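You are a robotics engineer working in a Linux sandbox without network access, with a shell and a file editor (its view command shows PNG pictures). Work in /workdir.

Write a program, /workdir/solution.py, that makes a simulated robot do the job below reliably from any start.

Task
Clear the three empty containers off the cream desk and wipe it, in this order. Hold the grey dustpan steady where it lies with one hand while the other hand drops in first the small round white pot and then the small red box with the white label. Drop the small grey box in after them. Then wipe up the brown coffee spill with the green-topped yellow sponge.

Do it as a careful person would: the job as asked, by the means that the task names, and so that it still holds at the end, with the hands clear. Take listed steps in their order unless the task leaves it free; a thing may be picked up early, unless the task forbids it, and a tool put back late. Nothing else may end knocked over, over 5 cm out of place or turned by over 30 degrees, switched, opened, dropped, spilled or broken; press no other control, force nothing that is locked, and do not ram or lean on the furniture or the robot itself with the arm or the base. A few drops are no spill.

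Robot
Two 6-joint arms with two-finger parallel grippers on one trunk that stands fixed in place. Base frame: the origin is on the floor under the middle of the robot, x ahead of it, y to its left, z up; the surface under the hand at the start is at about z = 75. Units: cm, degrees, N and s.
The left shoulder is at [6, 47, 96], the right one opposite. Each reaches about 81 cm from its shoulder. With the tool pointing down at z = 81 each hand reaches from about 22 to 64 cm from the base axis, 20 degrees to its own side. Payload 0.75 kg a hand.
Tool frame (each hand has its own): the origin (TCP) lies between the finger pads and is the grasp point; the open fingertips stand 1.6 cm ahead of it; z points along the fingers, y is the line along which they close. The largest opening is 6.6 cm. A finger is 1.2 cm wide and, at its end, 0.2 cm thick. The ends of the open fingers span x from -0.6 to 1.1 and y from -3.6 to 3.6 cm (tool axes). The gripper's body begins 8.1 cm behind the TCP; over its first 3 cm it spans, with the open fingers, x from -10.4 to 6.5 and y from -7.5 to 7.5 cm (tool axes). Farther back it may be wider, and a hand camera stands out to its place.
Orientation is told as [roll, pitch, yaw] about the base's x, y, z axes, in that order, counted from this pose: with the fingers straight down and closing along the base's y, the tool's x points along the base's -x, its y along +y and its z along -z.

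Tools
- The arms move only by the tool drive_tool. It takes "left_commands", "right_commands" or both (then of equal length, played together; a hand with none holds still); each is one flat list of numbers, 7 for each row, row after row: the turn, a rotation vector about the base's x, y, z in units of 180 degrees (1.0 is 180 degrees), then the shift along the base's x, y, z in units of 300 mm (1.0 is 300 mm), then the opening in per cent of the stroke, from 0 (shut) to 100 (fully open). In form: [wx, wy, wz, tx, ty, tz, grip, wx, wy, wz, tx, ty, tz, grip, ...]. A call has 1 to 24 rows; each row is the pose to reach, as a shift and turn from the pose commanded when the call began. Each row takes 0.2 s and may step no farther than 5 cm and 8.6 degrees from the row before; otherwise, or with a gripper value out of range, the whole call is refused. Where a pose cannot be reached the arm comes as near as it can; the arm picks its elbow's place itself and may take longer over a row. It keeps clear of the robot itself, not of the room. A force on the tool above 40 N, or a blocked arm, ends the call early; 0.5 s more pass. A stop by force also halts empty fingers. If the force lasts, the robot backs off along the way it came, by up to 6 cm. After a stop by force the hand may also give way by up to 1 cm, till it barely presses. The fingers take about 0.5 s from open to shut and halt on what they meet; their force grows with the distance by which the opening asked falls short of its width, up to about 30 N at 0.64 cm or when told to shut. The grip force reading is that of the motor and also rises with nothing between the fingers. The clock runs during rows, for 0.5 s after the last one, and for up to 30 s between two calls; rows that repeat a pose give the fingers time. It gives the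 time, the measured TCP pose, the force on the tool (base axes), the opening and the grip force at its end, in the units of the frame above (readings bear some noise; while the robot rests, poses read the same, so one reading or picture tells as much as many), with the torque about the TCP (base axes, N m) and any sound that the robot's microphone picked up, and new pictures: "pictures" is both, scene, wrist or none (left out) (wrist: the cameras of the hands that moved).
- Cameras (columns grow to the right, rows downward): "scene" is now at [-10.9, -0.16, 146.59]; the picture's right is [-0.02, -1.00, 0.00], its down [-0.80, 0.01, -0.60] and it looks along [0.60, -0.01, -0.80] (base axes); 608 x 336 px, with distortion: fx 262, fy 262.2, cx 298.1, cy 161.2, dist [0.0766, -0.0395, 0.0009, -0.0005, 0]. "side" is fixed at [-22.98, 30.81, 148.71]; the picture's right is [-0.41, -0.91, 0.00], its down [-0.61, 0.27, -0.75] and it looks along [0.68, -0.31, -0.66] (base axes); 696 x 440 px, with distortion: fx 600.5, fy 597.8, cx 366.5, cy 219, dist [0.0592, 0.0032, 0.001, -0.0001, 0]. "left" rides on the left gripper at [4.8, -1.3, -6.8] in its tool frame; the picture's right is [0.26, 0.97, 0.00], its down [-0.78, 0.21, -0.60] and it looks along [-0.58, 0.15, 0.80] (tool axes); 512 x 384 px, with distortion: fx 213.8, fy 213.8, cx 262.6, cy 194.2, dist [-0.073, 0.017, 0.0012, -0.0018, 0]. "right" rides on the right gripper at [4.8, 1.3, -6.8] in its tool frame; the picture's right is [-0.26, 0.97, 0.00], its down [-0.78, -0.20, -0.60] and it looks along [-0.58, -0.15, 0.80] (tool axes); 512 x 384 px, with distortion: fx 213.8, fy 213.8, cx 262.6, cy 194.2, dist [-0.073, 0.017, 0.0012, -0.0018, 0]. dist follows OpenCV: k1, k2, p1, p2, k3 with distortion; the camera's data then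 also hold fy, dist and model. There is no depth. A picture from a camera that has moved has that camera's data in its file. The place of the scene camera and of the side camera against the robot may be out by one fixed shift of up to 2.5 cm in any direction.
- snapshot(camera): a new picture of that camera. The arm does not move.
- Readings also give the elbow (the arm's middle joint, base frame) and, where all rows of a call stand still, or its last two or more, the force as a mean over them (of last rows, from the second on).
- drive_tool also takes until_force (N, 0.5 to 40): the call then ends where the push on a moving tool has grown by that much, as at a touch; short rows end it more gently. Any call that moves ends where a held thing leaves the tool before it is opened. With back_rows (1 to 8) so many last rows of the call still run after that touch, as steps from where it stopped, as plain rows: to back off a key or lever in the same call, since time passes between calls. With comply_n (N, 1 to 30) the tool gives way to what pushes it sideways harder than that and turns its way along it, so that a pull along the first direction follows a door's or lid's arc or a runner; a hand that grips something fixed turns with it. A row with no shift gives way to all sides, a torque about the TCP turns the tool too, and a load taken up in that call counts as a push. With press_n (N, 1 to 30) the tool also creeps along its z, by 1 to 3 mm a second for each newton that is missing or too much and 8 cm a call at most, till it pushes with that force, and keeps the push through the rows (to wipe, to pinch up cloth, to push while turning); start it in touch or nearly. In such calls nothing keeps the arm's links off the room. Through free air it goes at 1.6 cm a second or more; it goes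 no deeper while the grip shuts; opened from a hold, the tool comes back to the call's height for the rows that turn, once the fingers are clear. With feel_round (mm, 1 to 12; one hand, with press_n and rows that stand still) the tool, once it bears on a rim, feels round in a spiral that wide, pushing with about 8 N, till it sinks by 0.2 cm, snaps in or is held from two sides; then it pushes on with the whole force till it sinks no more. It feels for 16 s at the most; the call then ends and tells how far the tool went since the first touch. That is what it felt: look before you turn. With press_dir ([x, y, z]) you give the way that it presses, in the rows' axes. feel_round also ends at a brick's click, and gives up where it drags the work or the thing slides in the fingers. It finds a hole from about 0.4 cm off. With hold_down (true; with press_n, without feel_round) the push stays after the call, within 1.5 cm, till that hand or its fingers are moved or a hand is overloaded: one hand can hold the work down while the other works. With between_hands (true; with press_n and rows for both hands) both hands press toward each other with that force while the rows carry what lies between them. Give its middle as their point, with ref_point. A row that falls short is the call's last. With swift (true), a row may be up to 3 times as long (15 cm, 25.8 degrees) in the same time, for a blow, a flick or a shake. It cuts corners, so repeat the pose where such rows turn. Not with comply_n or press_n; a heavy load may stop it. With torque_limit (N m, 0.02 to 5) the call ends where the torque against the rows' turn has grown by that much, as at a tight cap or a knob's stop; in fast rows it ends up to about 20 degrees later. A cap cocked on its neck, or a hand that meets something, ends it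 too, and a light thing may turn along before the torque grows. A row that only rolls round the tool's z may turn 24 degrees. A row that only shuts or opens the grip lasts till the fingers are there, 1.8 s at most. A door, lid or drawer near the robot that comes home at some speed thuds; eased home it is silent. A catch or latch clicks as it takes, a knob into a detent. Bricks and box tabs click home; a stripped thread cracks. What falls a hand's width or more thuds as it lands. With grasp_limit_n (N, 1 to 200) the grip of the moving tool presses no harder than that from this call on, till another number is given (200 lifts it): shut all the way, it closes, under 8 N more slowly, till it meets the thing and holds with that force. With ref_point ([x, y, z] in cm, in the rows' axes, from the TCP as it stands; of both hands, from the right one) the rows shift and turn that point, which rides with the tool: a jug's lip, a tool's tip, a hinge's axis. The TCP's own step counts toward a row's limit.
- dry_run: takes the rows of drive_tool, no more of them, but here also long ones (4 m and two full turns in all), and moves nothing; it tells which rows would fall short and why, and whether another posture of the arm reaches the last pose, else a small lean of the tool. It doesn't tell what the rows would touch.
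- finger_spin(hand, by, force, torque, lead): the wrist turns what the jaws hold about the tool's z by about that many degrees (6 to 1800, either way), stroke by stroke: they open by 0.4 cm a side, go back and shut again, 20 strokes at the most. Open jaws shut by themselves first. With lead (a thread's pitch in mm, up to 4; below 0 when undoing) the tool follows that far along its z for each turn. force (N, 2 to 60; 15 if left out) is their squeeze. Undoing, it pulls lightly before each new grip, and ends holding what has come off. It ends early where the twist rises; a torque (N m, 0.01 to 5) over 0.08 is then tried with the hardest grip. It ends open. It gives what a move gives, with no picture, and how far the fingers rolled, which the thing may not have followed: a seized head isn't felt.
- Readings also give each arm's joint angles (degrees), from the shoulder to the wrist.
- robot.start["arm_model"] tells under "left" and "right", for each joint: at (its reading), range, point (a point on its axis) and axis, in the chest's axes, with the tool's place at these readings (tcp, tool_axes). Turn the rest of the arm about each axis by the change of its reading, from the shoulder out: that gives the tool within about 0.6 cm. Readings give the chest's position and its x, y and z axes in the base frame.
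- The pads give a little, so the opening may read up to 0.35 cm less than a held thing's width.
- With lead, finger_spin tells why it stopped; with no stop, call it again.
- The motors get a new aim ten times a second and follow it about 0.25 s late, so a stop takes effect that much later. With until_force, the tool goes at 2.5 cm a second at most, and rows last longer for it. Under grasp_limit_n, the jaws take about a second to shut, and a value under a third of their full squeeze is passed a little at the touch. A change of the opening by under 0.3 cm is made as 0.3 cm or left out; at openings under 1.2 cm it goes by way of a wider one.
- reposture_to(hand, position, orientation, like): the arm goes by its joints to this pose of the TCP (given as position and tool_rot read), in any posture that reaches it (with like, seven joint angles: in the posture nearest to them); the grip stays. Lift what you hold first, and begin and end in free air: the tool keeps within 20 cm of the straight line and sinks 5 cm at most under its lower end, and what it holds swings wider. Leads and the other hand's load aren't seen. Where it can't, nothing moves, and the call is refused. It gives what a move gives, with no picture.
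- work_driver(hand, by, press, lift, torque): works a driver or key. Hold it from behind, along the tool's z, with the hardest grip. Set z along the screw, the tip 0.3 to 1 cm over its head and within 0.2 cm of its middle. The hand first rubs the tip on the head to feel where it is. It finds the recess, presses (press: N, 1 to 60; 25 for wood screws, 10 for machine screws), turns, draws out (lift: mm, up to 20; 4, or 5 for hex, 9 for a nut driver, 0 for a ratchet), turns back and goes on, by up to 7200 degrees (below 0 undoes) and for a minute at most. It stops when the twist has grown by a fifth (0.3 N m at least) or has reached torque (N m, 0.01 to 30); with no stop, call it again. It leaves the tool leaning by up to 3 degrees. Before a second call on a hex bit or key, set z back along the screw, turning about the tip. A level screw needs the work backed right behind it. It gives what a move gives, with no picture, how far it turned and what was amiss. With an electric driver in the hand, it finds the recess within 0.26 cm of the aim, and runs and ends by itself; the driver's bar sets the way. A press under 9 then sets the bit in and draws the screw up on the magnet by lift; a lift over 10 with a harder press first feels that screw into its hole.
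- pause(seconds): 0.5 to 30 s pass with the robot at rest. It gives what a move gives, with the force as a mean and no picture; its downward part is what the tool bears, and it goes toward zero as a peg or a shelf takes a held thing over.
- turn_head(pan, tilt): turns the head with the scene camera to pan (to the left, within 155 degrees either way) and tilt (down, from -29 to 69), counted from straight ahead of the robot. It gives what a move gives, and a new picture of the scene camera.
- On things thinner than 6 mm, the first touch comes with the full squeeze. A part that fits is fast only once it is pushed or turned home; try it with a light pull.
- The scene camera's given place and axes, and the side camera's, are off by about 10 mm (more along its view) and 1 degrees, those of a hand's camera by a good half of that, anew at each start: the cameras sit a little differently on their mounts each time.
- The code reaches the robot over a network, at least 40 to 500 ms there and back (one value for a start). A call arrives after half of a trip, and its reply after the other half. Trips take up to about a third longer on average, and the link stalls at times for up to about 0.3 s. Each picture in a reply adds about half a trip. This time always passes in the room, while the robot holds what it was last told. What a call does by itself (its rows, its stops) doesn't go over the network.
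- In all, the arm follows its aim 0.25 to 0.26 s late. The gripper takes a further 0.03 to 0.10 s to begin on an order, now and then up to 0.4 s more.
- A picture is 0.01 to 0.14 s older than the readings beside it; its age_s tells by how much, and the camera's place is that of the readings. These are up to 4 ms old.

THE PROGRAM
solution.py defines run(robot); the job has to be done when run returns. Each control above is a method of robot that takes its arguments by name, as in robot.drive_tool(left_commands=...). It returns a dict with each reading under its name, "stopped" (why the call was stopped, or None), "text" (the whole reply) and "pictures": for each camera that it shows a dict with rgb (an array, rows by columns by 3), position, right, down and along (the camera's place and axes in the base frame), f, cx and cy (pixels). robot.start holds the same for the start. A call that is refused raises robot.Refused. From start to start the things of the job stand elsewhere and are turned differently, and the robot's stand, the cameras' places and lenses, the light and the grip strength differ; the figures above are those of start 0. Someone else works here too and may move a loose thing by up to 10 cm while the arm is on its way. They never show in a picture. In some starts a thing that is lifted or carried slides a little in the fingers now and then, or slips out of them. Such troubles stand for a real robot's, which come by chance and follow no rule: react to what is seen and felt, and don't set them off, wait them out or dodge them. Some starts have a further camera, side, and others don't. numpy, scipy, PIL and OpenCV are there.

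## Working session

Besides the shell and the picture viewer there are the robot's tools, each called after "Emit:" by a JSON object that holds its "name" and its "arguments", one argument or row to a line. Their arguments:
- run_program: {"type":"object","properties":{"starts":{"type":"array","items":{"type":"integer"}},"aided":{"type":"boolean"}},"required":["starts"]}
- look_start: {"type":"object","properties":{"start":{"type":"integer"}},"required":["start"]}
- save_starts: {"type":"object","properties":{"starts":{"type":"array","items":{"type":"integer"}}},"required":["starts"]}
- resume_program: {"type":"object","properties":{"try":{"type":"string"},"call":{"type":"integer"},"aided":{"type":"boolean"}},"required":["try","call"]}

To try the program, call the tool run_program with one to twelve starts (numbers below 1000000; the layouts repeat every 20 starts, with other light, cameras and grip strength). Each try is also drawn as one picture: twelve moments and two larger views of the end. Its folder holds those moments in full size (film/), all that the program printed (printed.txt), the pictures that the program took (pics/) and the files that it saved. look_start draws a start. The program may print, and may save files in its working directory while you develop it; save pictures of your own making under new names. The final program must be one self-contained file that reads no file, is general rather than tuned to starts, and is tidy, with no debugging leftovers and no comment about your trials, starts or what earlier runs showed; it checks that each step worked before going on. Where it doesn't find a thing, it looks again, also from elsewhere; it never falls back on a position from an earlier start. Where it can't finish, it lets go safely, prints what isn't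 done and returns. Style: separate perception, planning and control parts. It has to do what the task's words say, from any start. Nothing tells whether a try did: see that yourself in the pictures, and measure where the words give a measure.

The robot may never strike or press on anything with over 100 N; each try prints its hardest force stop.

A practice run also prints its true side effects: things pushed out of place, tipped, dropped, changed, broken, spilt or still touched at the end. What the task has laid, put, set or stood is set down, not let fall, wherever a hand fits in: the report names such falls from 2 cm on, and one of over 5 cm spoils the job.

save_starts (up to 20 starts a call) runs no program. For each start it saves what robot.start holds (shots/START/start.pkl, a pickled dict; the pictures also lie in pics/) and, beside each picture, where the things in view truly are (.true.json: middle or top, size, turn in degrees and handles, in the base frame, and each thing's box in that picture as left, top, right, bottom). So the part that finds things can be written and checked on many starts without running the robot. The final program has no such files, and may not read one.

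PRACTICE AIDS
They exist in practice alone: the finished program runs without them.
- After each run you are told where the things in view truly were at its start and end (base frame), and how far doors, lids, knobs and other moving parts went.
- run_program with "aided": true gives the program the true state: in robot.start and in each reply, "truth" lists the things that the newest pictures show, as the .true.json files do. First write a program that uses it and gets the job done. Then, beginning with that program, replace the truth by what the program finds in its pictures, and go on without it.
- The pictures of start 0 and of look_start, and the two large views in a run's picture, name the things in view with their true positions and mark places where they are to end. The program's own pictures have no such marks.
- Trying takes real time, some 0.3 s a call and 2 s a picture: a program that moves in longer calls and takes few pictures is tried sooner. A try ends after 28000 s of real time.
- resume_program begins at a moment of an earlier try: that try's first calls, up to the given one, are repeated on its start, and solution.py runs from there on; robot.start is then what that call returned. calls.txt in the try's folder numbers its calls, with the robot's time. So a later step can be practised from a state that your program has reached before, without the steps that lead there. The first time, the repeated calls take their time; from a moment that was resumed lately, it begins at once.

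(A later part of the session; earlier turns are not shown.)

View /workdir/view/scene0.png

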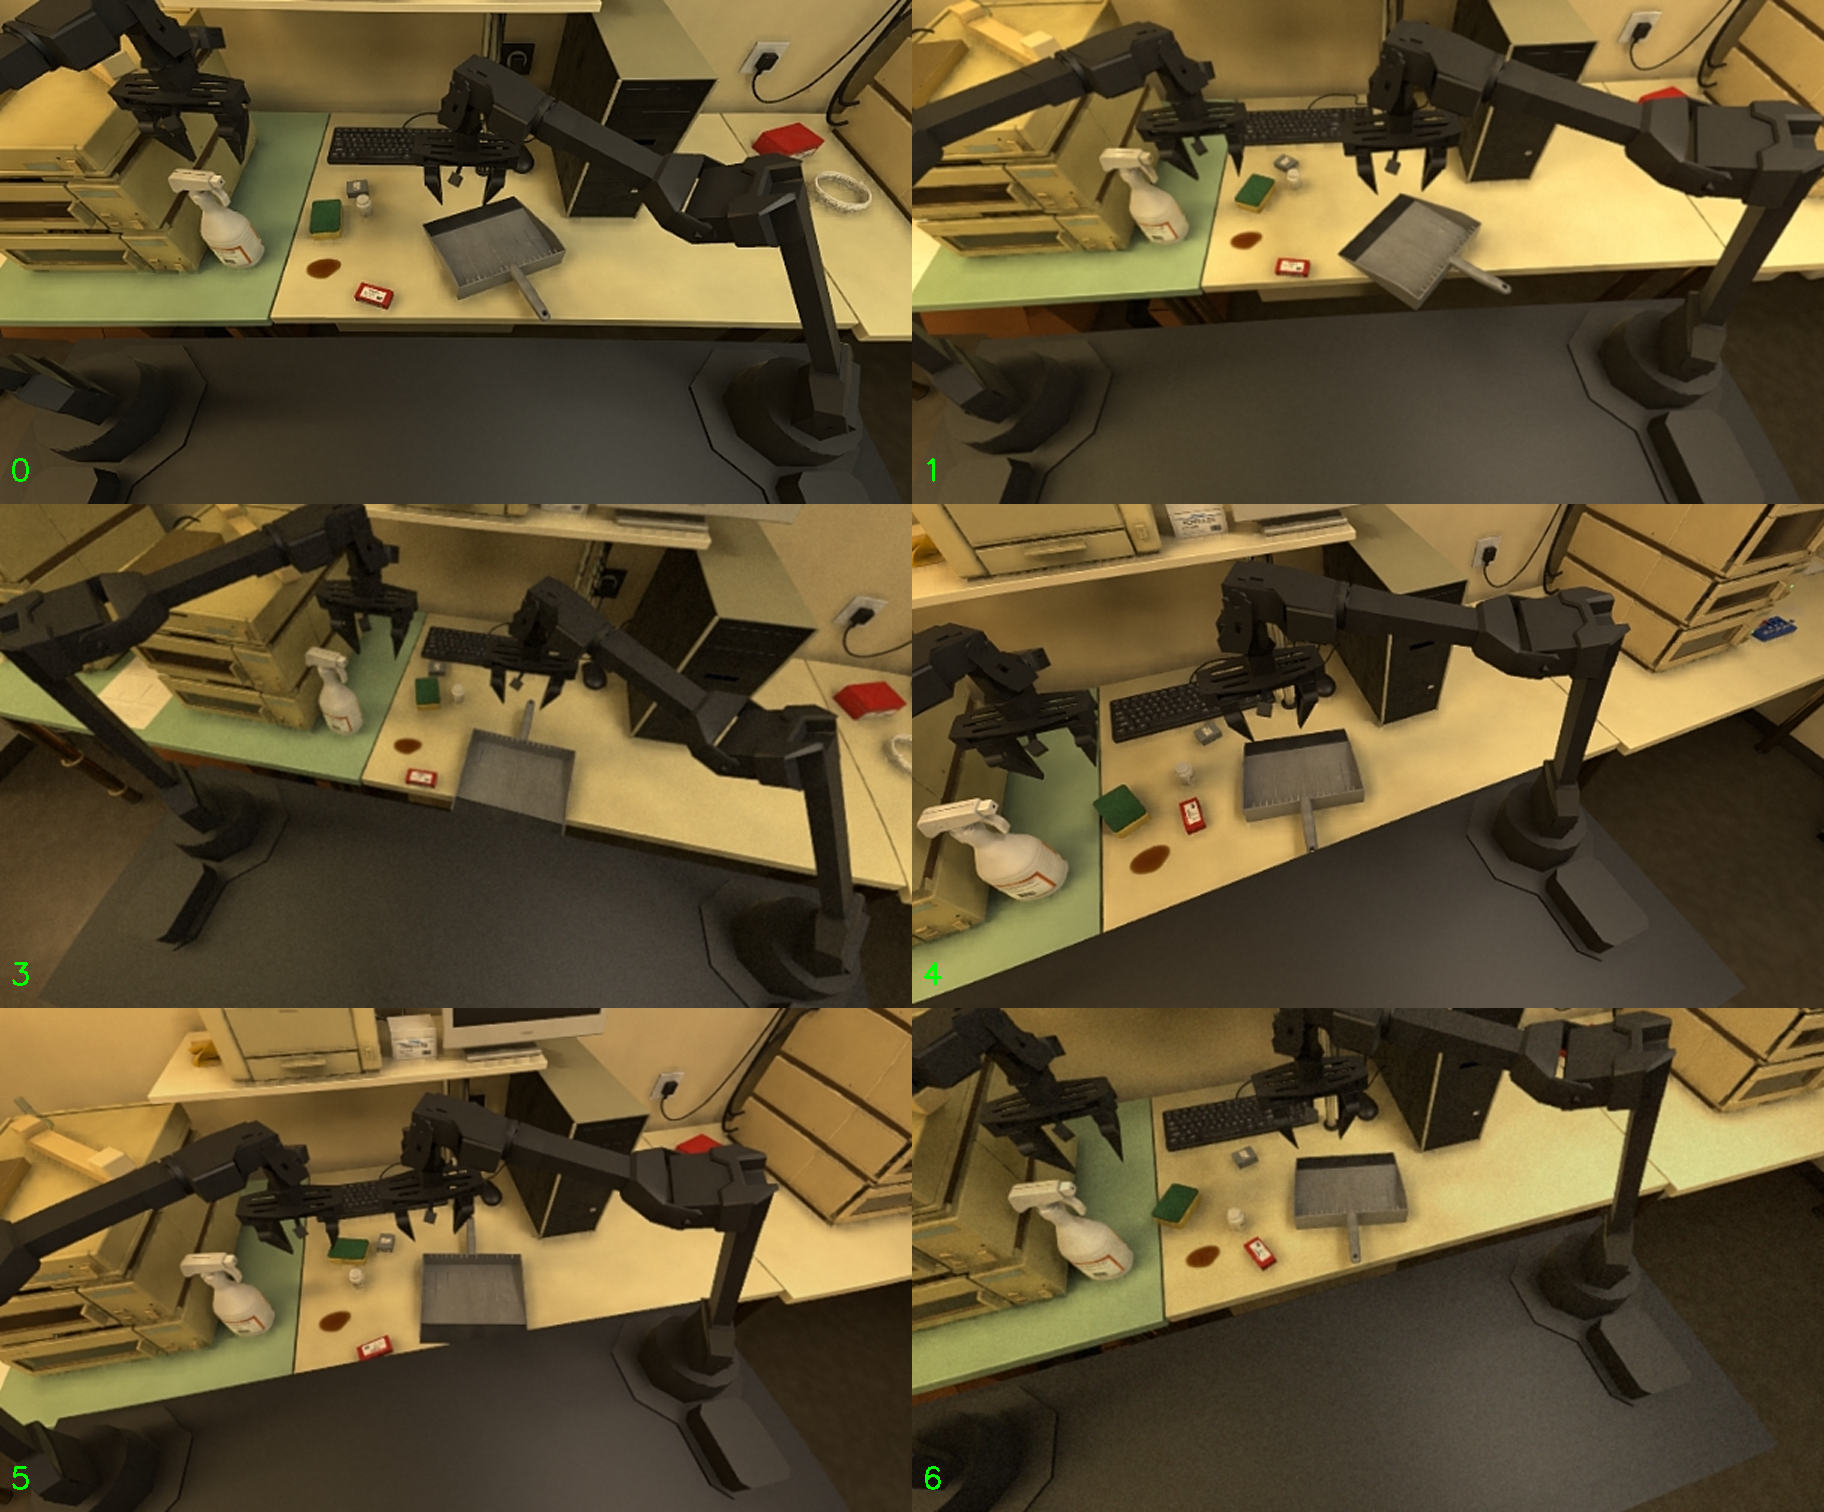

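View /workdir/view/scene1.png

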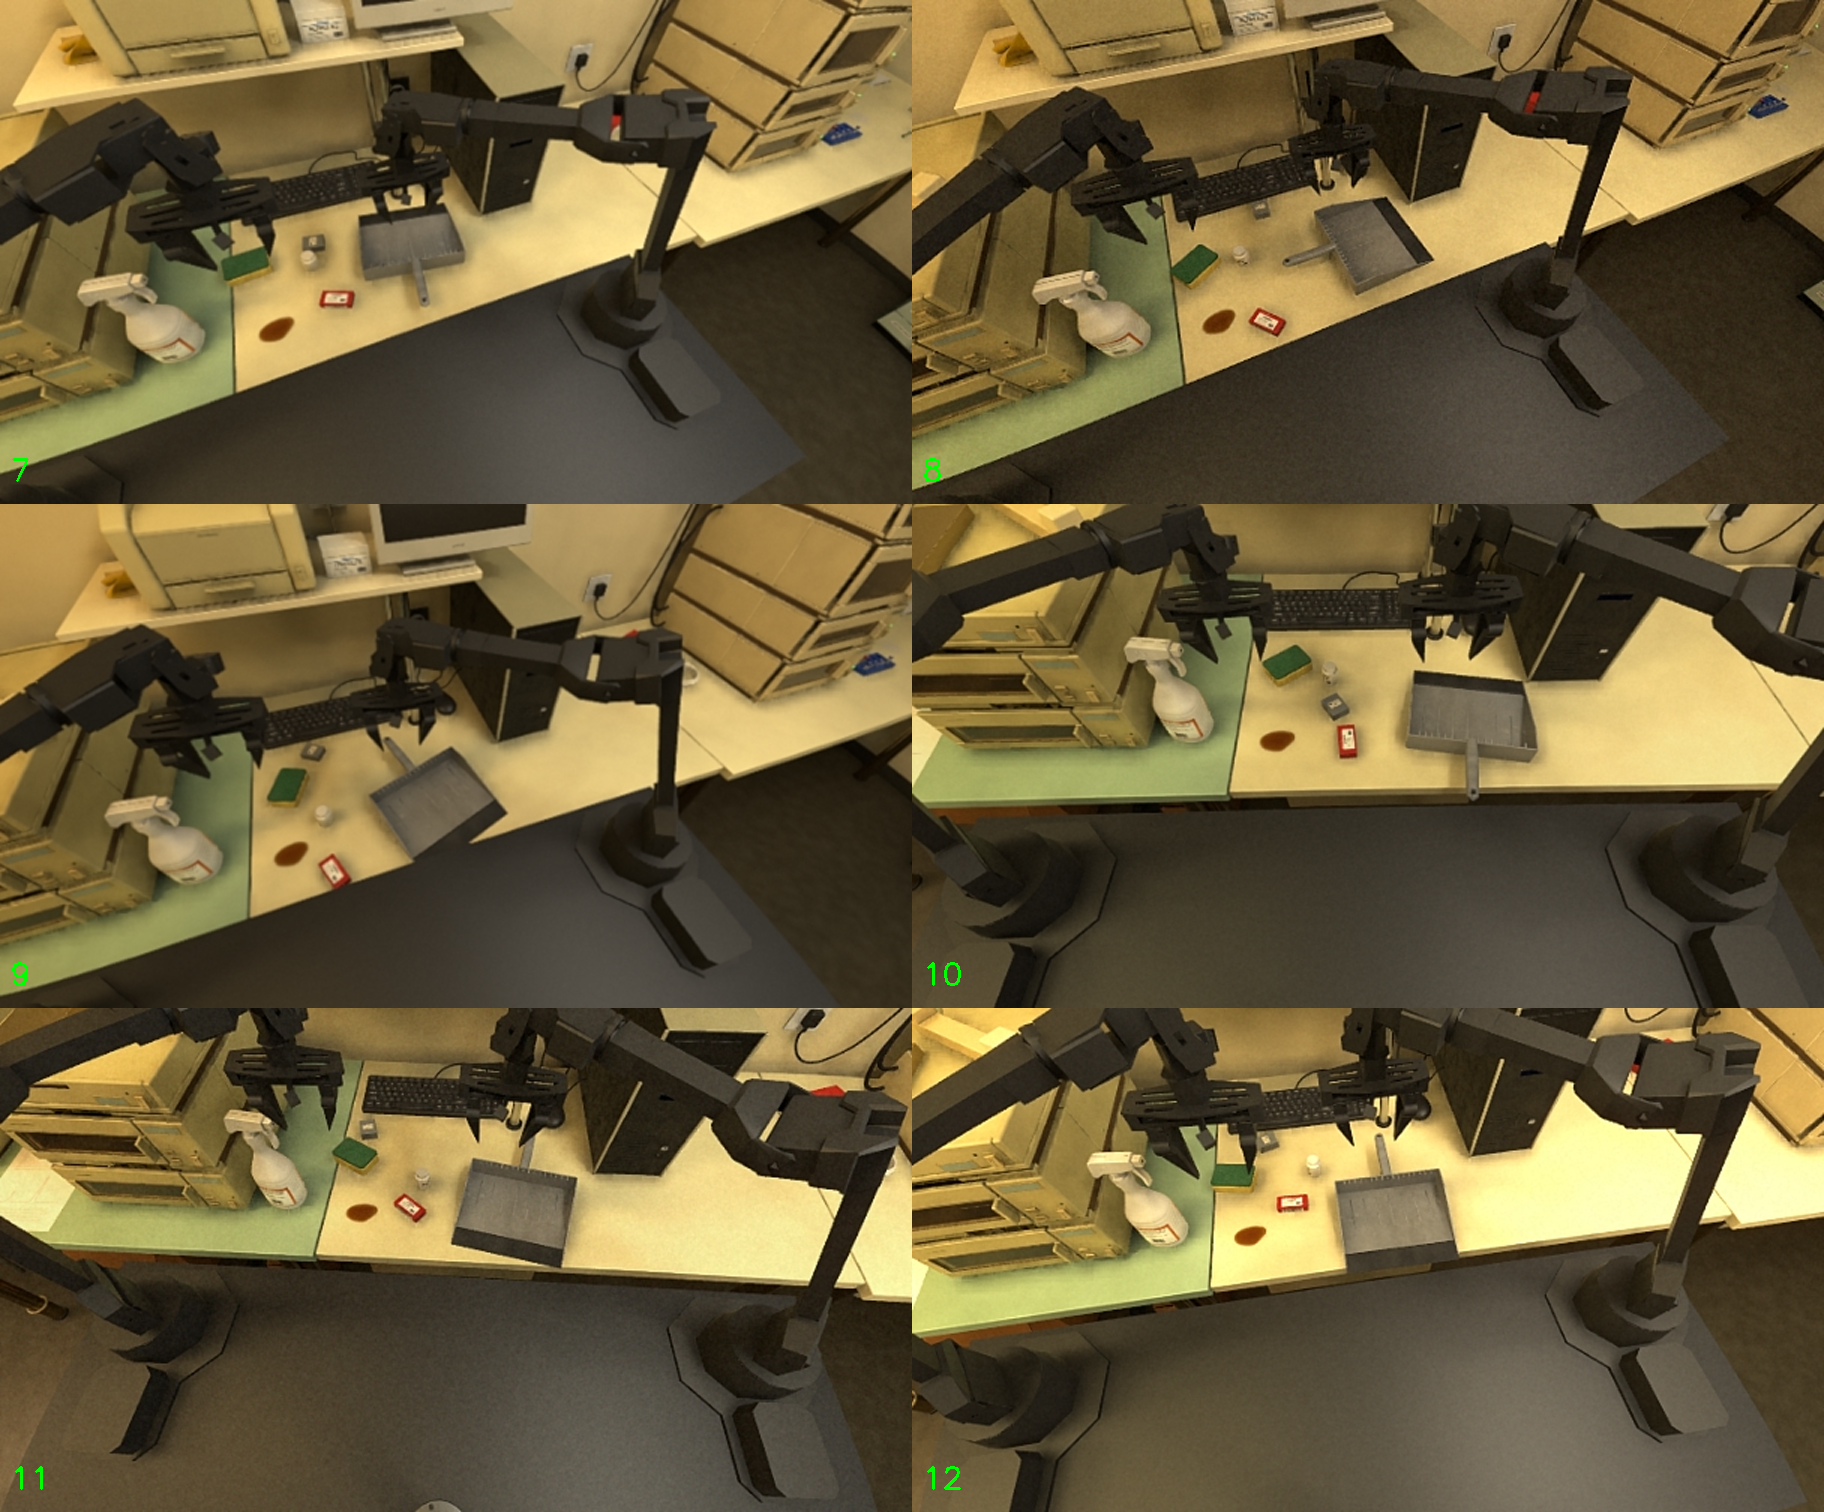

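View /workdir/view/scene2.png

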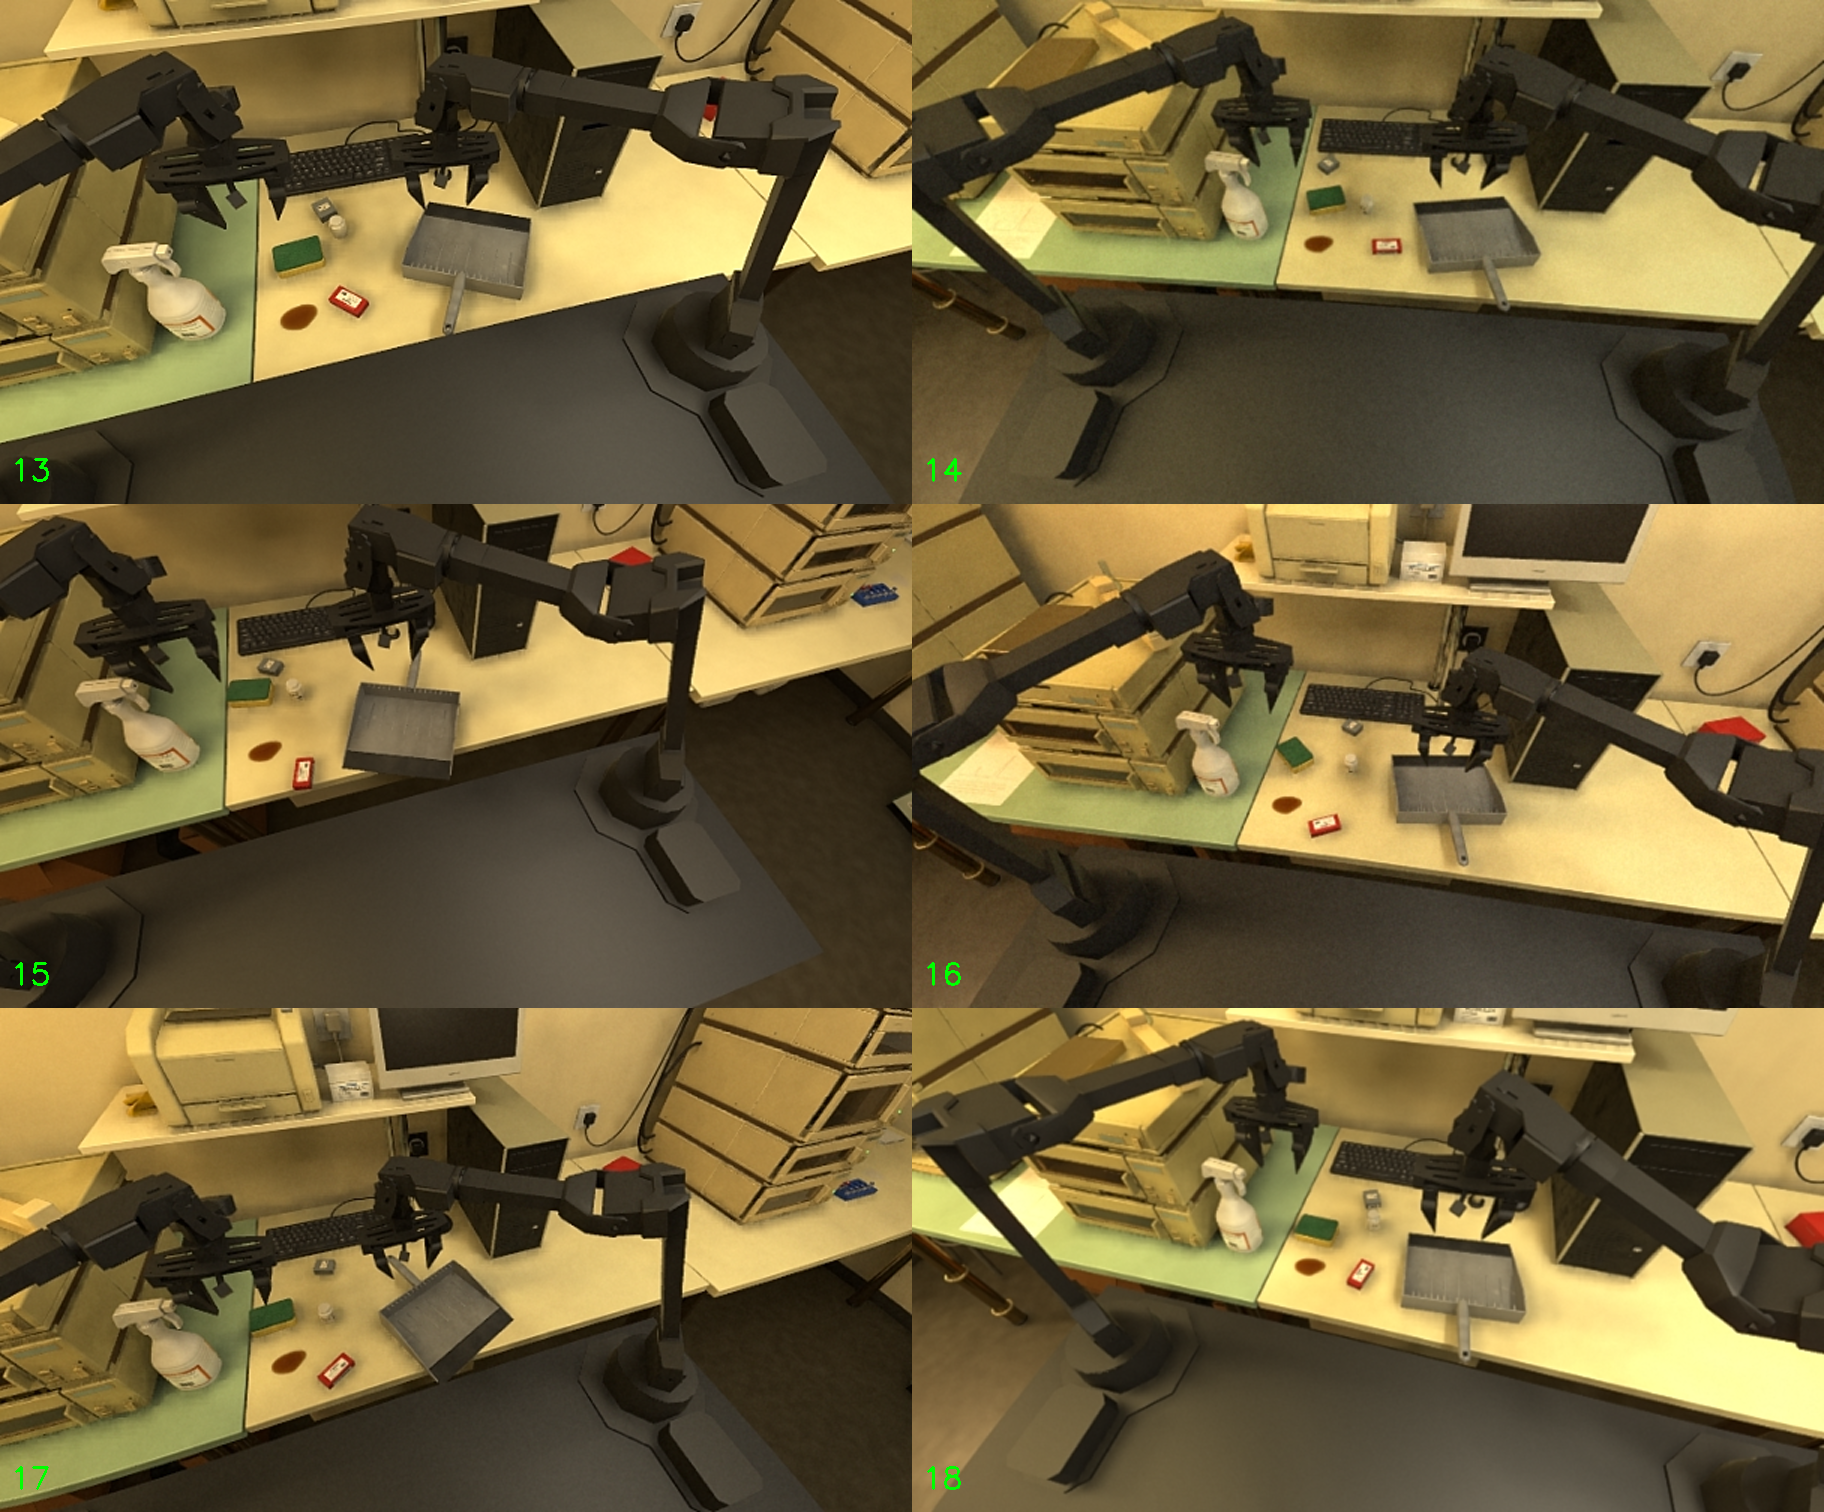

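```bash
cd /workdir; python3 - <<'E'
import pickle,cv2,numpy as np,os
ims=[]
for s in [0,1,3,4,8,12]:
    d=pickle.load(open(f'shots/{s}/start.pkl','rb'))
    im=d['pictures']['side']['rgb'][:,:,::-1].copy()
    cv2.putText(im,str(s),(10,420),0,1,(0,255,0),2)
    ims.append(im)
cv2.imwrite(f'view/side0.png',np.vstack([np.hstack(ims[i:i+2]) for i in (0,2,4)]))
ims=[]
for s in [1,4,8,12]:
    d=pickle.load(open(f'shots/{s}/start.pkl','rb'))
    for c in ['left','right']:
        im=d['pictures'][c]['rgb'][:,:,::-1].copy()
        cv2.putText(im,str(s)+c,(10,370),0,1,(0,255,0),2)
        ims.append(im)
cv2.imwrite(f'view/wr0.png',np.vstack([np.hstack(ims[i:i+4]) for i in (0,4)]))
E
```

```text
(no output)
```

View /workdir/view/side0.png

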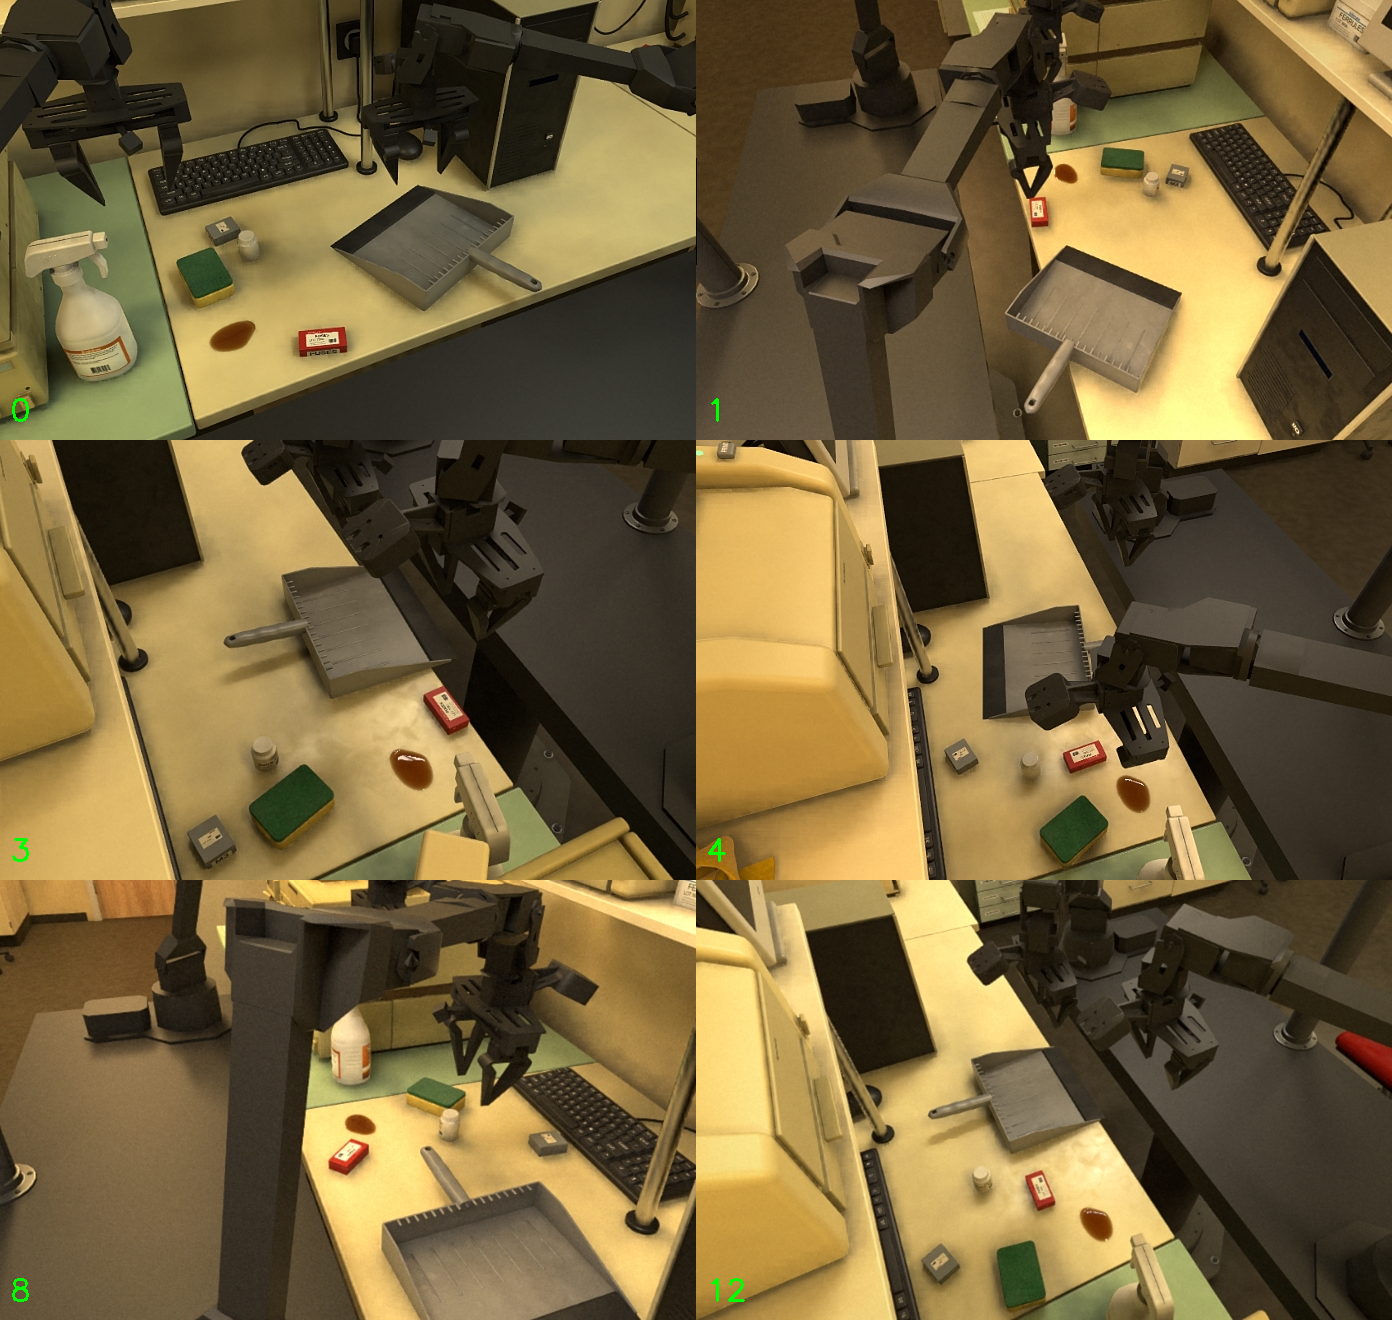

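View /workdir/view/wr0.png

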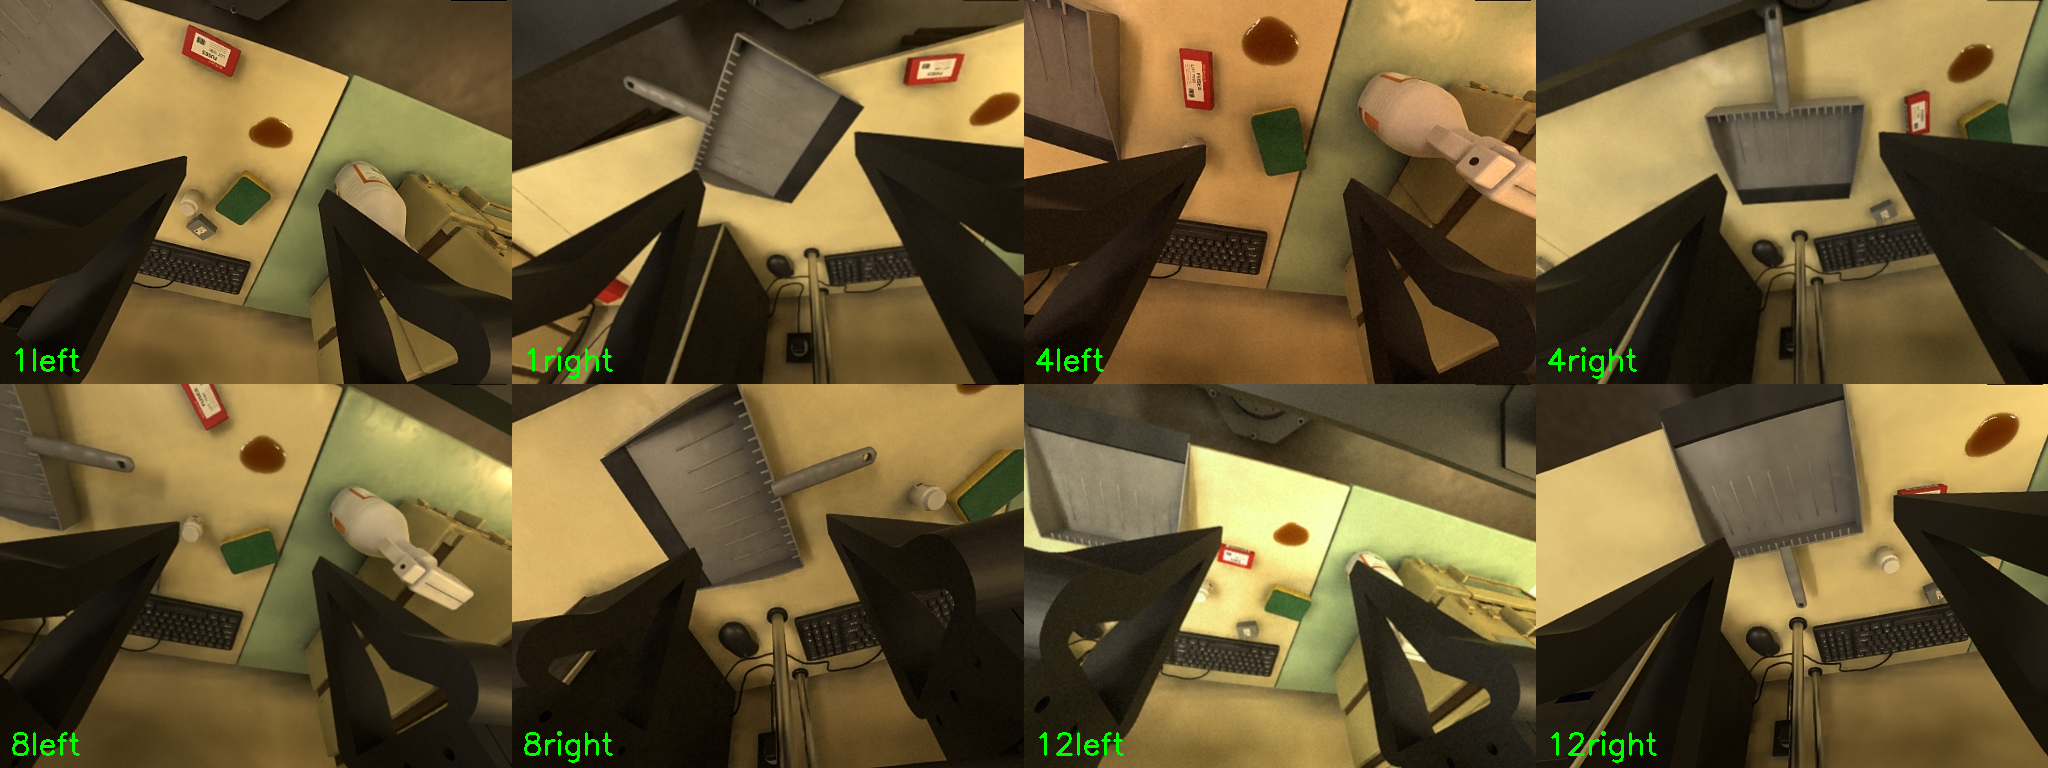

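```bash
cd /workdir; mkdir -p dev; cat > dev/util.py <<'E'
import pickle,json,glob,os
import numpy as np, cv2
from scipy.spatial.transform import Rotation as Rot
def camR(p): return np.array([p['right'],p['down'],p['along']],float)
def K(p): return np.array([[p['f'],0,p['cx']],[0,p.get('fy',p['f']),p['cy']],[0,0,1.]])
def proj(p,X,R=None,C=None):
    R=camR(p) if R is None else R; C=np.array(p['position']) if C is None else C
    Xc=(np.atleast_2d(X)-C)@R.T
    return cv2.projectPoints(Xc,np.zeros(3),np.zeros(3),K(p),np.array(p['dist'],float))[0][:,0]
def corners(t):
    if 'corners' in t and 'size' not in t:
        c=np.array(t['corners'])[:,:2]
        return np.array([[*q,z] for q in c for z in (75,t['top_z'])])
    s=np.array(t['size'])/2; R=Rot.from_euler('z',t['yaw'],degrees=True).as_matrix()
    return np.array([np.array(t['centre'])+R@(s*[a,b,c]) for a in(-1,1) for b in(-1,1) for c in(-1,1)])
def load(s):
    d=pickle.load(open(f'/workdir/shots/{s}/start.pkl','rb'))
    T={c:{t['name']:t for t in json.load(open(f'/workdir/shots/{s}/pics/000_{c}.true.json'))['things']} for c in d['pictures']}
    return d,T
E
python3 - <<'E'
import sys; sys.path.insert(0,'dev')
from util import *
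for s in [0,1,4,8]:
    d,T=load(s)
    for c in d['pictures']:
        p=d['pictures'][c]
        for n in ['tablet pot','spare parts box','washer box','sponge']:
            if n in T[c] and 'box' in T[c][n]:
                uv=proj(p,corners(T[c][n]))
                print(s,c,n,T[c][n]['box'],np.round([*uv.min(0),*uv.max(0)]-np.array(T[c][n]['box']),0))
E
cat shots/4/pics/000_left.true.json | head -c 1500
```

```text
0 scene tablet pot [237, 129, 249, 145] [-5. -3. -3. -0.]
0 scene spare parts box [236, 188, 263, 207] [-3. -3. -3. -4.]
0 scene washer box [231, 119, 246, 132] [-4. -1. -4. -1.]
0 scene sponge [206, 133, 229, 160] [-3. -2. -5. -2.]
0 right spare parts box [358, -3, 429, 13] [  8. -32.  22.   3.]
0 right sponge [449, 87, 522, 145] [ 1.  8.  1. 25.]
0 left spare parts box [120, -5, 179, 37] [ -7. -25.  -5.  -5.]
0 left washer box [195, 176, 211, 195] [-24.  -3. -13.  -0.]
0 left sponge [206, 121, 243, 174] [-10.  -0. -10.  -0.]
0 side tablet pot [237, 230, 260, 262] [-10.  -5.  -0.   4.]
0 side spare parts box [298, 327, 348, 357] [-4. -1. -5.  1.]
0 side washer box [205, 217, 241, 247] [-5. -1. -4.  0.]
0 side sponge [176, 247, 235, 308] [-4.  0. -5.  1.]
1 scene tablet pot [250, 112, 260, 127] [-1.  3.  3.  6.]
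1 scene spare parts box [241, 172, 266, 185] [2. 5. 1. 6.]
1 scene washer box [241, 103, 258, 116] [1. 3. 2. 5.]
1 scene sponge [215, 115, 243, 143] [1. 5. 2. 4.]
1 right spare parts box [389, 51, 454, 88] [-22.  20. -33.  11.]
1 left tablet pot [179, 189, 203, 216] [-11. -10.  -3.  -0.]
1 left spare parts box [181, 24, 241, 78] [-17. -18. -13. -15.]
1 left washer box [186, 214, 217, 241] [-5. -7. -3. -5.]
1 left sponge [215, 170, 271, 225] [ -5. -10.  -5.  -7.]
1 side tablet pot [447, 172, 464, 197] [-9. -8. -7. -4.]
1 side spare parts box [333, 197, 353, 227] [-8. -7. -9. -6.]
1 side washer box [470, 164, 493, 188] [-8. -6. -7. -5.]
1 side sponge [404, 147, 448, 178] [-7. -5. -8. -5.]
4 scene tablet pot [175, 172, 189, 188] [ 4. -2.  7.  1.]
4 scene spare parts box [165, -14, 211, 24] [ 1. -3.  2. -2.]
4 scene washer box [187, 145, 207, 161] [ 5. -1.  5.  0.]
4 scene sponge [120, 187, 160, 223] [7. 1. 6. 1.]
4 right washer box [333, 199, 362, 224] [1. 0. 1. 0.]
4 right sponge [420, 98, 476, 143] [ 2.  4.  1. 22.]
4 left tablet pot [156, 136, 185, 154] [ -8. -12.   2.  12.]
4 left sponge [226, 104, 283, 177] [ 4. -4. -1. -5.]
4 side tablet pot [324, 312, 345, 341] [ 0. -7.  2. -2.]
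4 side washer box [248, 298, 283, 335] [-0. -5.  0. -3.]
4 side sponge [343, 355, 413, 428] [ 3. -3.  3. -2.]
8 scene tablet pot [213, 164, 226, 178] [-7. -6. -2. -2.]
8 scene spare parts box [204, -11, 245, 25] [-5. -7. -4. -7.]
8 scene washer box [226, 133, 239, 147] [-4. -4. -3. -3.]
8 scene sponge [172, 163, 207, 193] [-6. -4. -5. -3.]
8 right tablet pot [394, 98, 435, 127] [15. -9. 34.  6.]
8 right sponge [432, 62, 522, 140] [25. -3. 44.  5.]
8 left tablet pot [181, 130, 207, 158] [ 7. -4. 16.  7.]
8 left washer box [150, 190, 161, 210] [ 1. -8. 14.  1.]
8 left sponge [220, 141, 279, 191] [13. -1. 13. -1.]
8 side tablet pot [438, 229, 461, 262] [ -5. -10.  -1.  -5.]
8 side spare parts box [672, -14, 736, 43] [ -4. -25.  60. -13.]
8 side washer box [528, 250, 568, 277] [-3. -8. -2. -7.]
8 side sponge [406, 197, 465, 237] [-3. -6. -3. -4.]
{"time_s": 0.0, "things": [{"name": "dustpan", "centre": [34.8, -13.9, 78.2], "size": [34.3, 24.5, 6.4], "yaw": -11.0, "tilt": 0, "foot_top_z": [75.0, 81.4], "handles": [[23.1, -11.7, 79.9]], "box": [-2, -3, 103, 163]}, {"name": "tablet pot", "centre": [47.7, 8.1, 77.5], "size": [3.4, 3.4, 5.0], "yaw": -10.0, "tilt": 0, "foot_top_z": [75.0, 80.0], "box": [156, 136, 185, 154]}, {"name": "spare parts box", "centre": [37.9, 8.4, 75.9], "size": [7.0, 3.5, 1.8], "yaw": 4.0, "tilt": 0, "foot_top_z": [75.0, 76.8], "box": [153, 47, 192, 111]}, {"name": "washer box", "centre": [58.9, 1.9, 76.0], "size": [4.0, 5.0, 2.0], "yaw": 18.0, "tilt": 0, "foot_top_z": [75.0, 77.0]}, {"name": "sponge", "centre": [43.8, 20.6, 76.6], "corners": [[49.1, 19.6, 75.3], [46.7, 25.1, 76.7], [38.5, 21.6, 77.9], [40.9, 16.1, 75.3]], "top_z": 78.2, "box": [226, 104, 283, 177]}, {"name": "alcohol spray bottle trigger", "centre": [34.7, 30.5, 94.5], "handles": [[34.6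, 29.8, 94.0]], "moves": "turns", "axis": [0.98, -0.17, 0.0], "pivot": [34.7, 30.9, 96.8], "now": -0.0, "shut_open": [0.0, 20.0], "box": [401, 124, 452, 164]}, {"name": "alcohol spray bottle", "centre": [35.2, 33.5, 87.0], "size": [9.9, 7.5, 24.0], "yaw": 80.0, "tilt": 0, "foot_top_z": [75.0, 99.0], "box": [333, 71, 522, 226]}, {"name": "short stack detector power switch", "centre": [30.0, 44.0, 91.8], "handles": [[29.7, 44.0, 91.1]], "moves": "turns", "axis": [0.0, -1.0, 0.0], "pivot": [30.2, 44.0, 91.8], "now": -7.0, "shut_open": [-7.0, 7.0]}, {
```

```bash
cd /workdir; cat >> dev/util.py <<'E'
from scipy.optimize import least_squares
def refine(p,T,trans=True):
    """camera corrected from the true boxes' middles"""
    X=[];U=[]
    for n,t in T.items():
        if 'box' not in t or t['centre'][2]>100 or n not in('tablet pot','spare parts box','washer box','sponge','short stack pump power switch','short stack detector power switch','degasser power switch'): continue
        b=t['box']
        if b[0]<2 or b[1]<2 or b[2]>p['rgb'].shape[1]-2 or b[3]>p['rgb'].shape[0]-2: continue
        X.append(t['centre']);U.append([(b[0]+b[2])/2-.5,(b[1]+b[3])/2-.5])
    X=np.array(X);U=np.array(U);R0=camR(p);C0=np.array(p['position'])
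    def f(v):
        return np.r_[(proj(p,X,R0@Rot.from_rotvec(v[:3]).as_matrix().T,C0+v[3:])-U).ravel(),v[:3]/0.017*0.7,v[3:]/1.5*0.7]
    v=least_squares(f,np.zeros(6),loss='soft_l1').x
    q=dict(p); R=R0@Rot.from_rotvec(v[:3]).as_matrix().T
    q['right'],q['down'],q['along']=R; q['position']=C0+v[3:]
    return q,v
def ortho(p,z,x0,x1,y0,y1,s=8,grid=10,off=(0,0)):
    xs=np.arange(x1,x0,-1/s);ys=np.arange(y1,y0,-1/s)
    X,Y=np.meshgrid(xs,ys,indexing='ij')
    uv=proj(p,np.c_[X.ravel()+off[0],Y.ravel()+off[1],np.full(X.size,z)]).reshape(*X.shape,2).astype(np.float32)
    im=cv2.remap(p['rgb'][:,:,::-1].copy(),uv[...,0],uv[...,1],cv2.INTER_CUBIC)
    if grid:
        for x in range(int(np.ceil(x0/grid))*grid,int(x1)+1,grid):
            r=int((x1-x)*s); im[min(r,len(im)-1),::3]=(255,255,0); cv2.putText(im,str(x),(2,r-2),0,.4,(255,255,0),1)
        for y in range(int(np.ceil(y0/grid))*grid,int(y1)+1,grid):
            c=int((y1-y)*s); im[::3,min(c,im.shape[1]-1)]=(255,255,0); cv2.putText(im,str(y),(c+2,12),0,.4,(255,255,0),1)
    return im
def offs(T):
    for c in T:
        if 'alcohol spray bottle' in T[c]: return np.array(T[c]['alcohol spray bottle']['centre'][:2])-[40.2,43.5]
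E
python3 - <<'E'
import sys; sys.path.insert(0,'dev')
from util import *
d,T=load(0); p,v=refine(d['pictures']['scene'],T['scene']); print(v)
a=ortho(p,75,15,95,-50,75,7)
d,T=load(16); p,v=refine(d['pictures']['scene'],T['scene']); print(v)
b=ortho(p,115.8,35,95,-50,75,7,off=offs(T))
cv2.imwrite('view/o.png',np.vstack([a,b]))
d,T=load(0); p,v=refine(d['pictures']['side'],T['side']); print(v)
a=ortho(p,75,15,95,-35,55,7)
d,T=load(1); p,v=refine(d['pictures']['side'],T['side']); print(v)
b=ortho(p,75,15,95,-35,55,7,off=offs(T))
cv2.imwrite('view/o2.png',np.hstack([a,b]))
E
```

```text
[-5.24765086e-03 -1.59104666e-04  2.03242454e-02  1.31465125e+00
  4.45359130e-01 -1.00336712e-01]
[-0.00186284  0.00133311  0.00417899 -0.32082382  0.87568204  0.51673854]
[-3.19546895e-03 -6.36984051e-04  5.15713483e-04 -2.86093327e-01
  9.10608014e-01  4.49090683e-01]
[ 0.00570326  0.00396668  0.00189467 -1.05366661  0.43909947  0.86705198]
```

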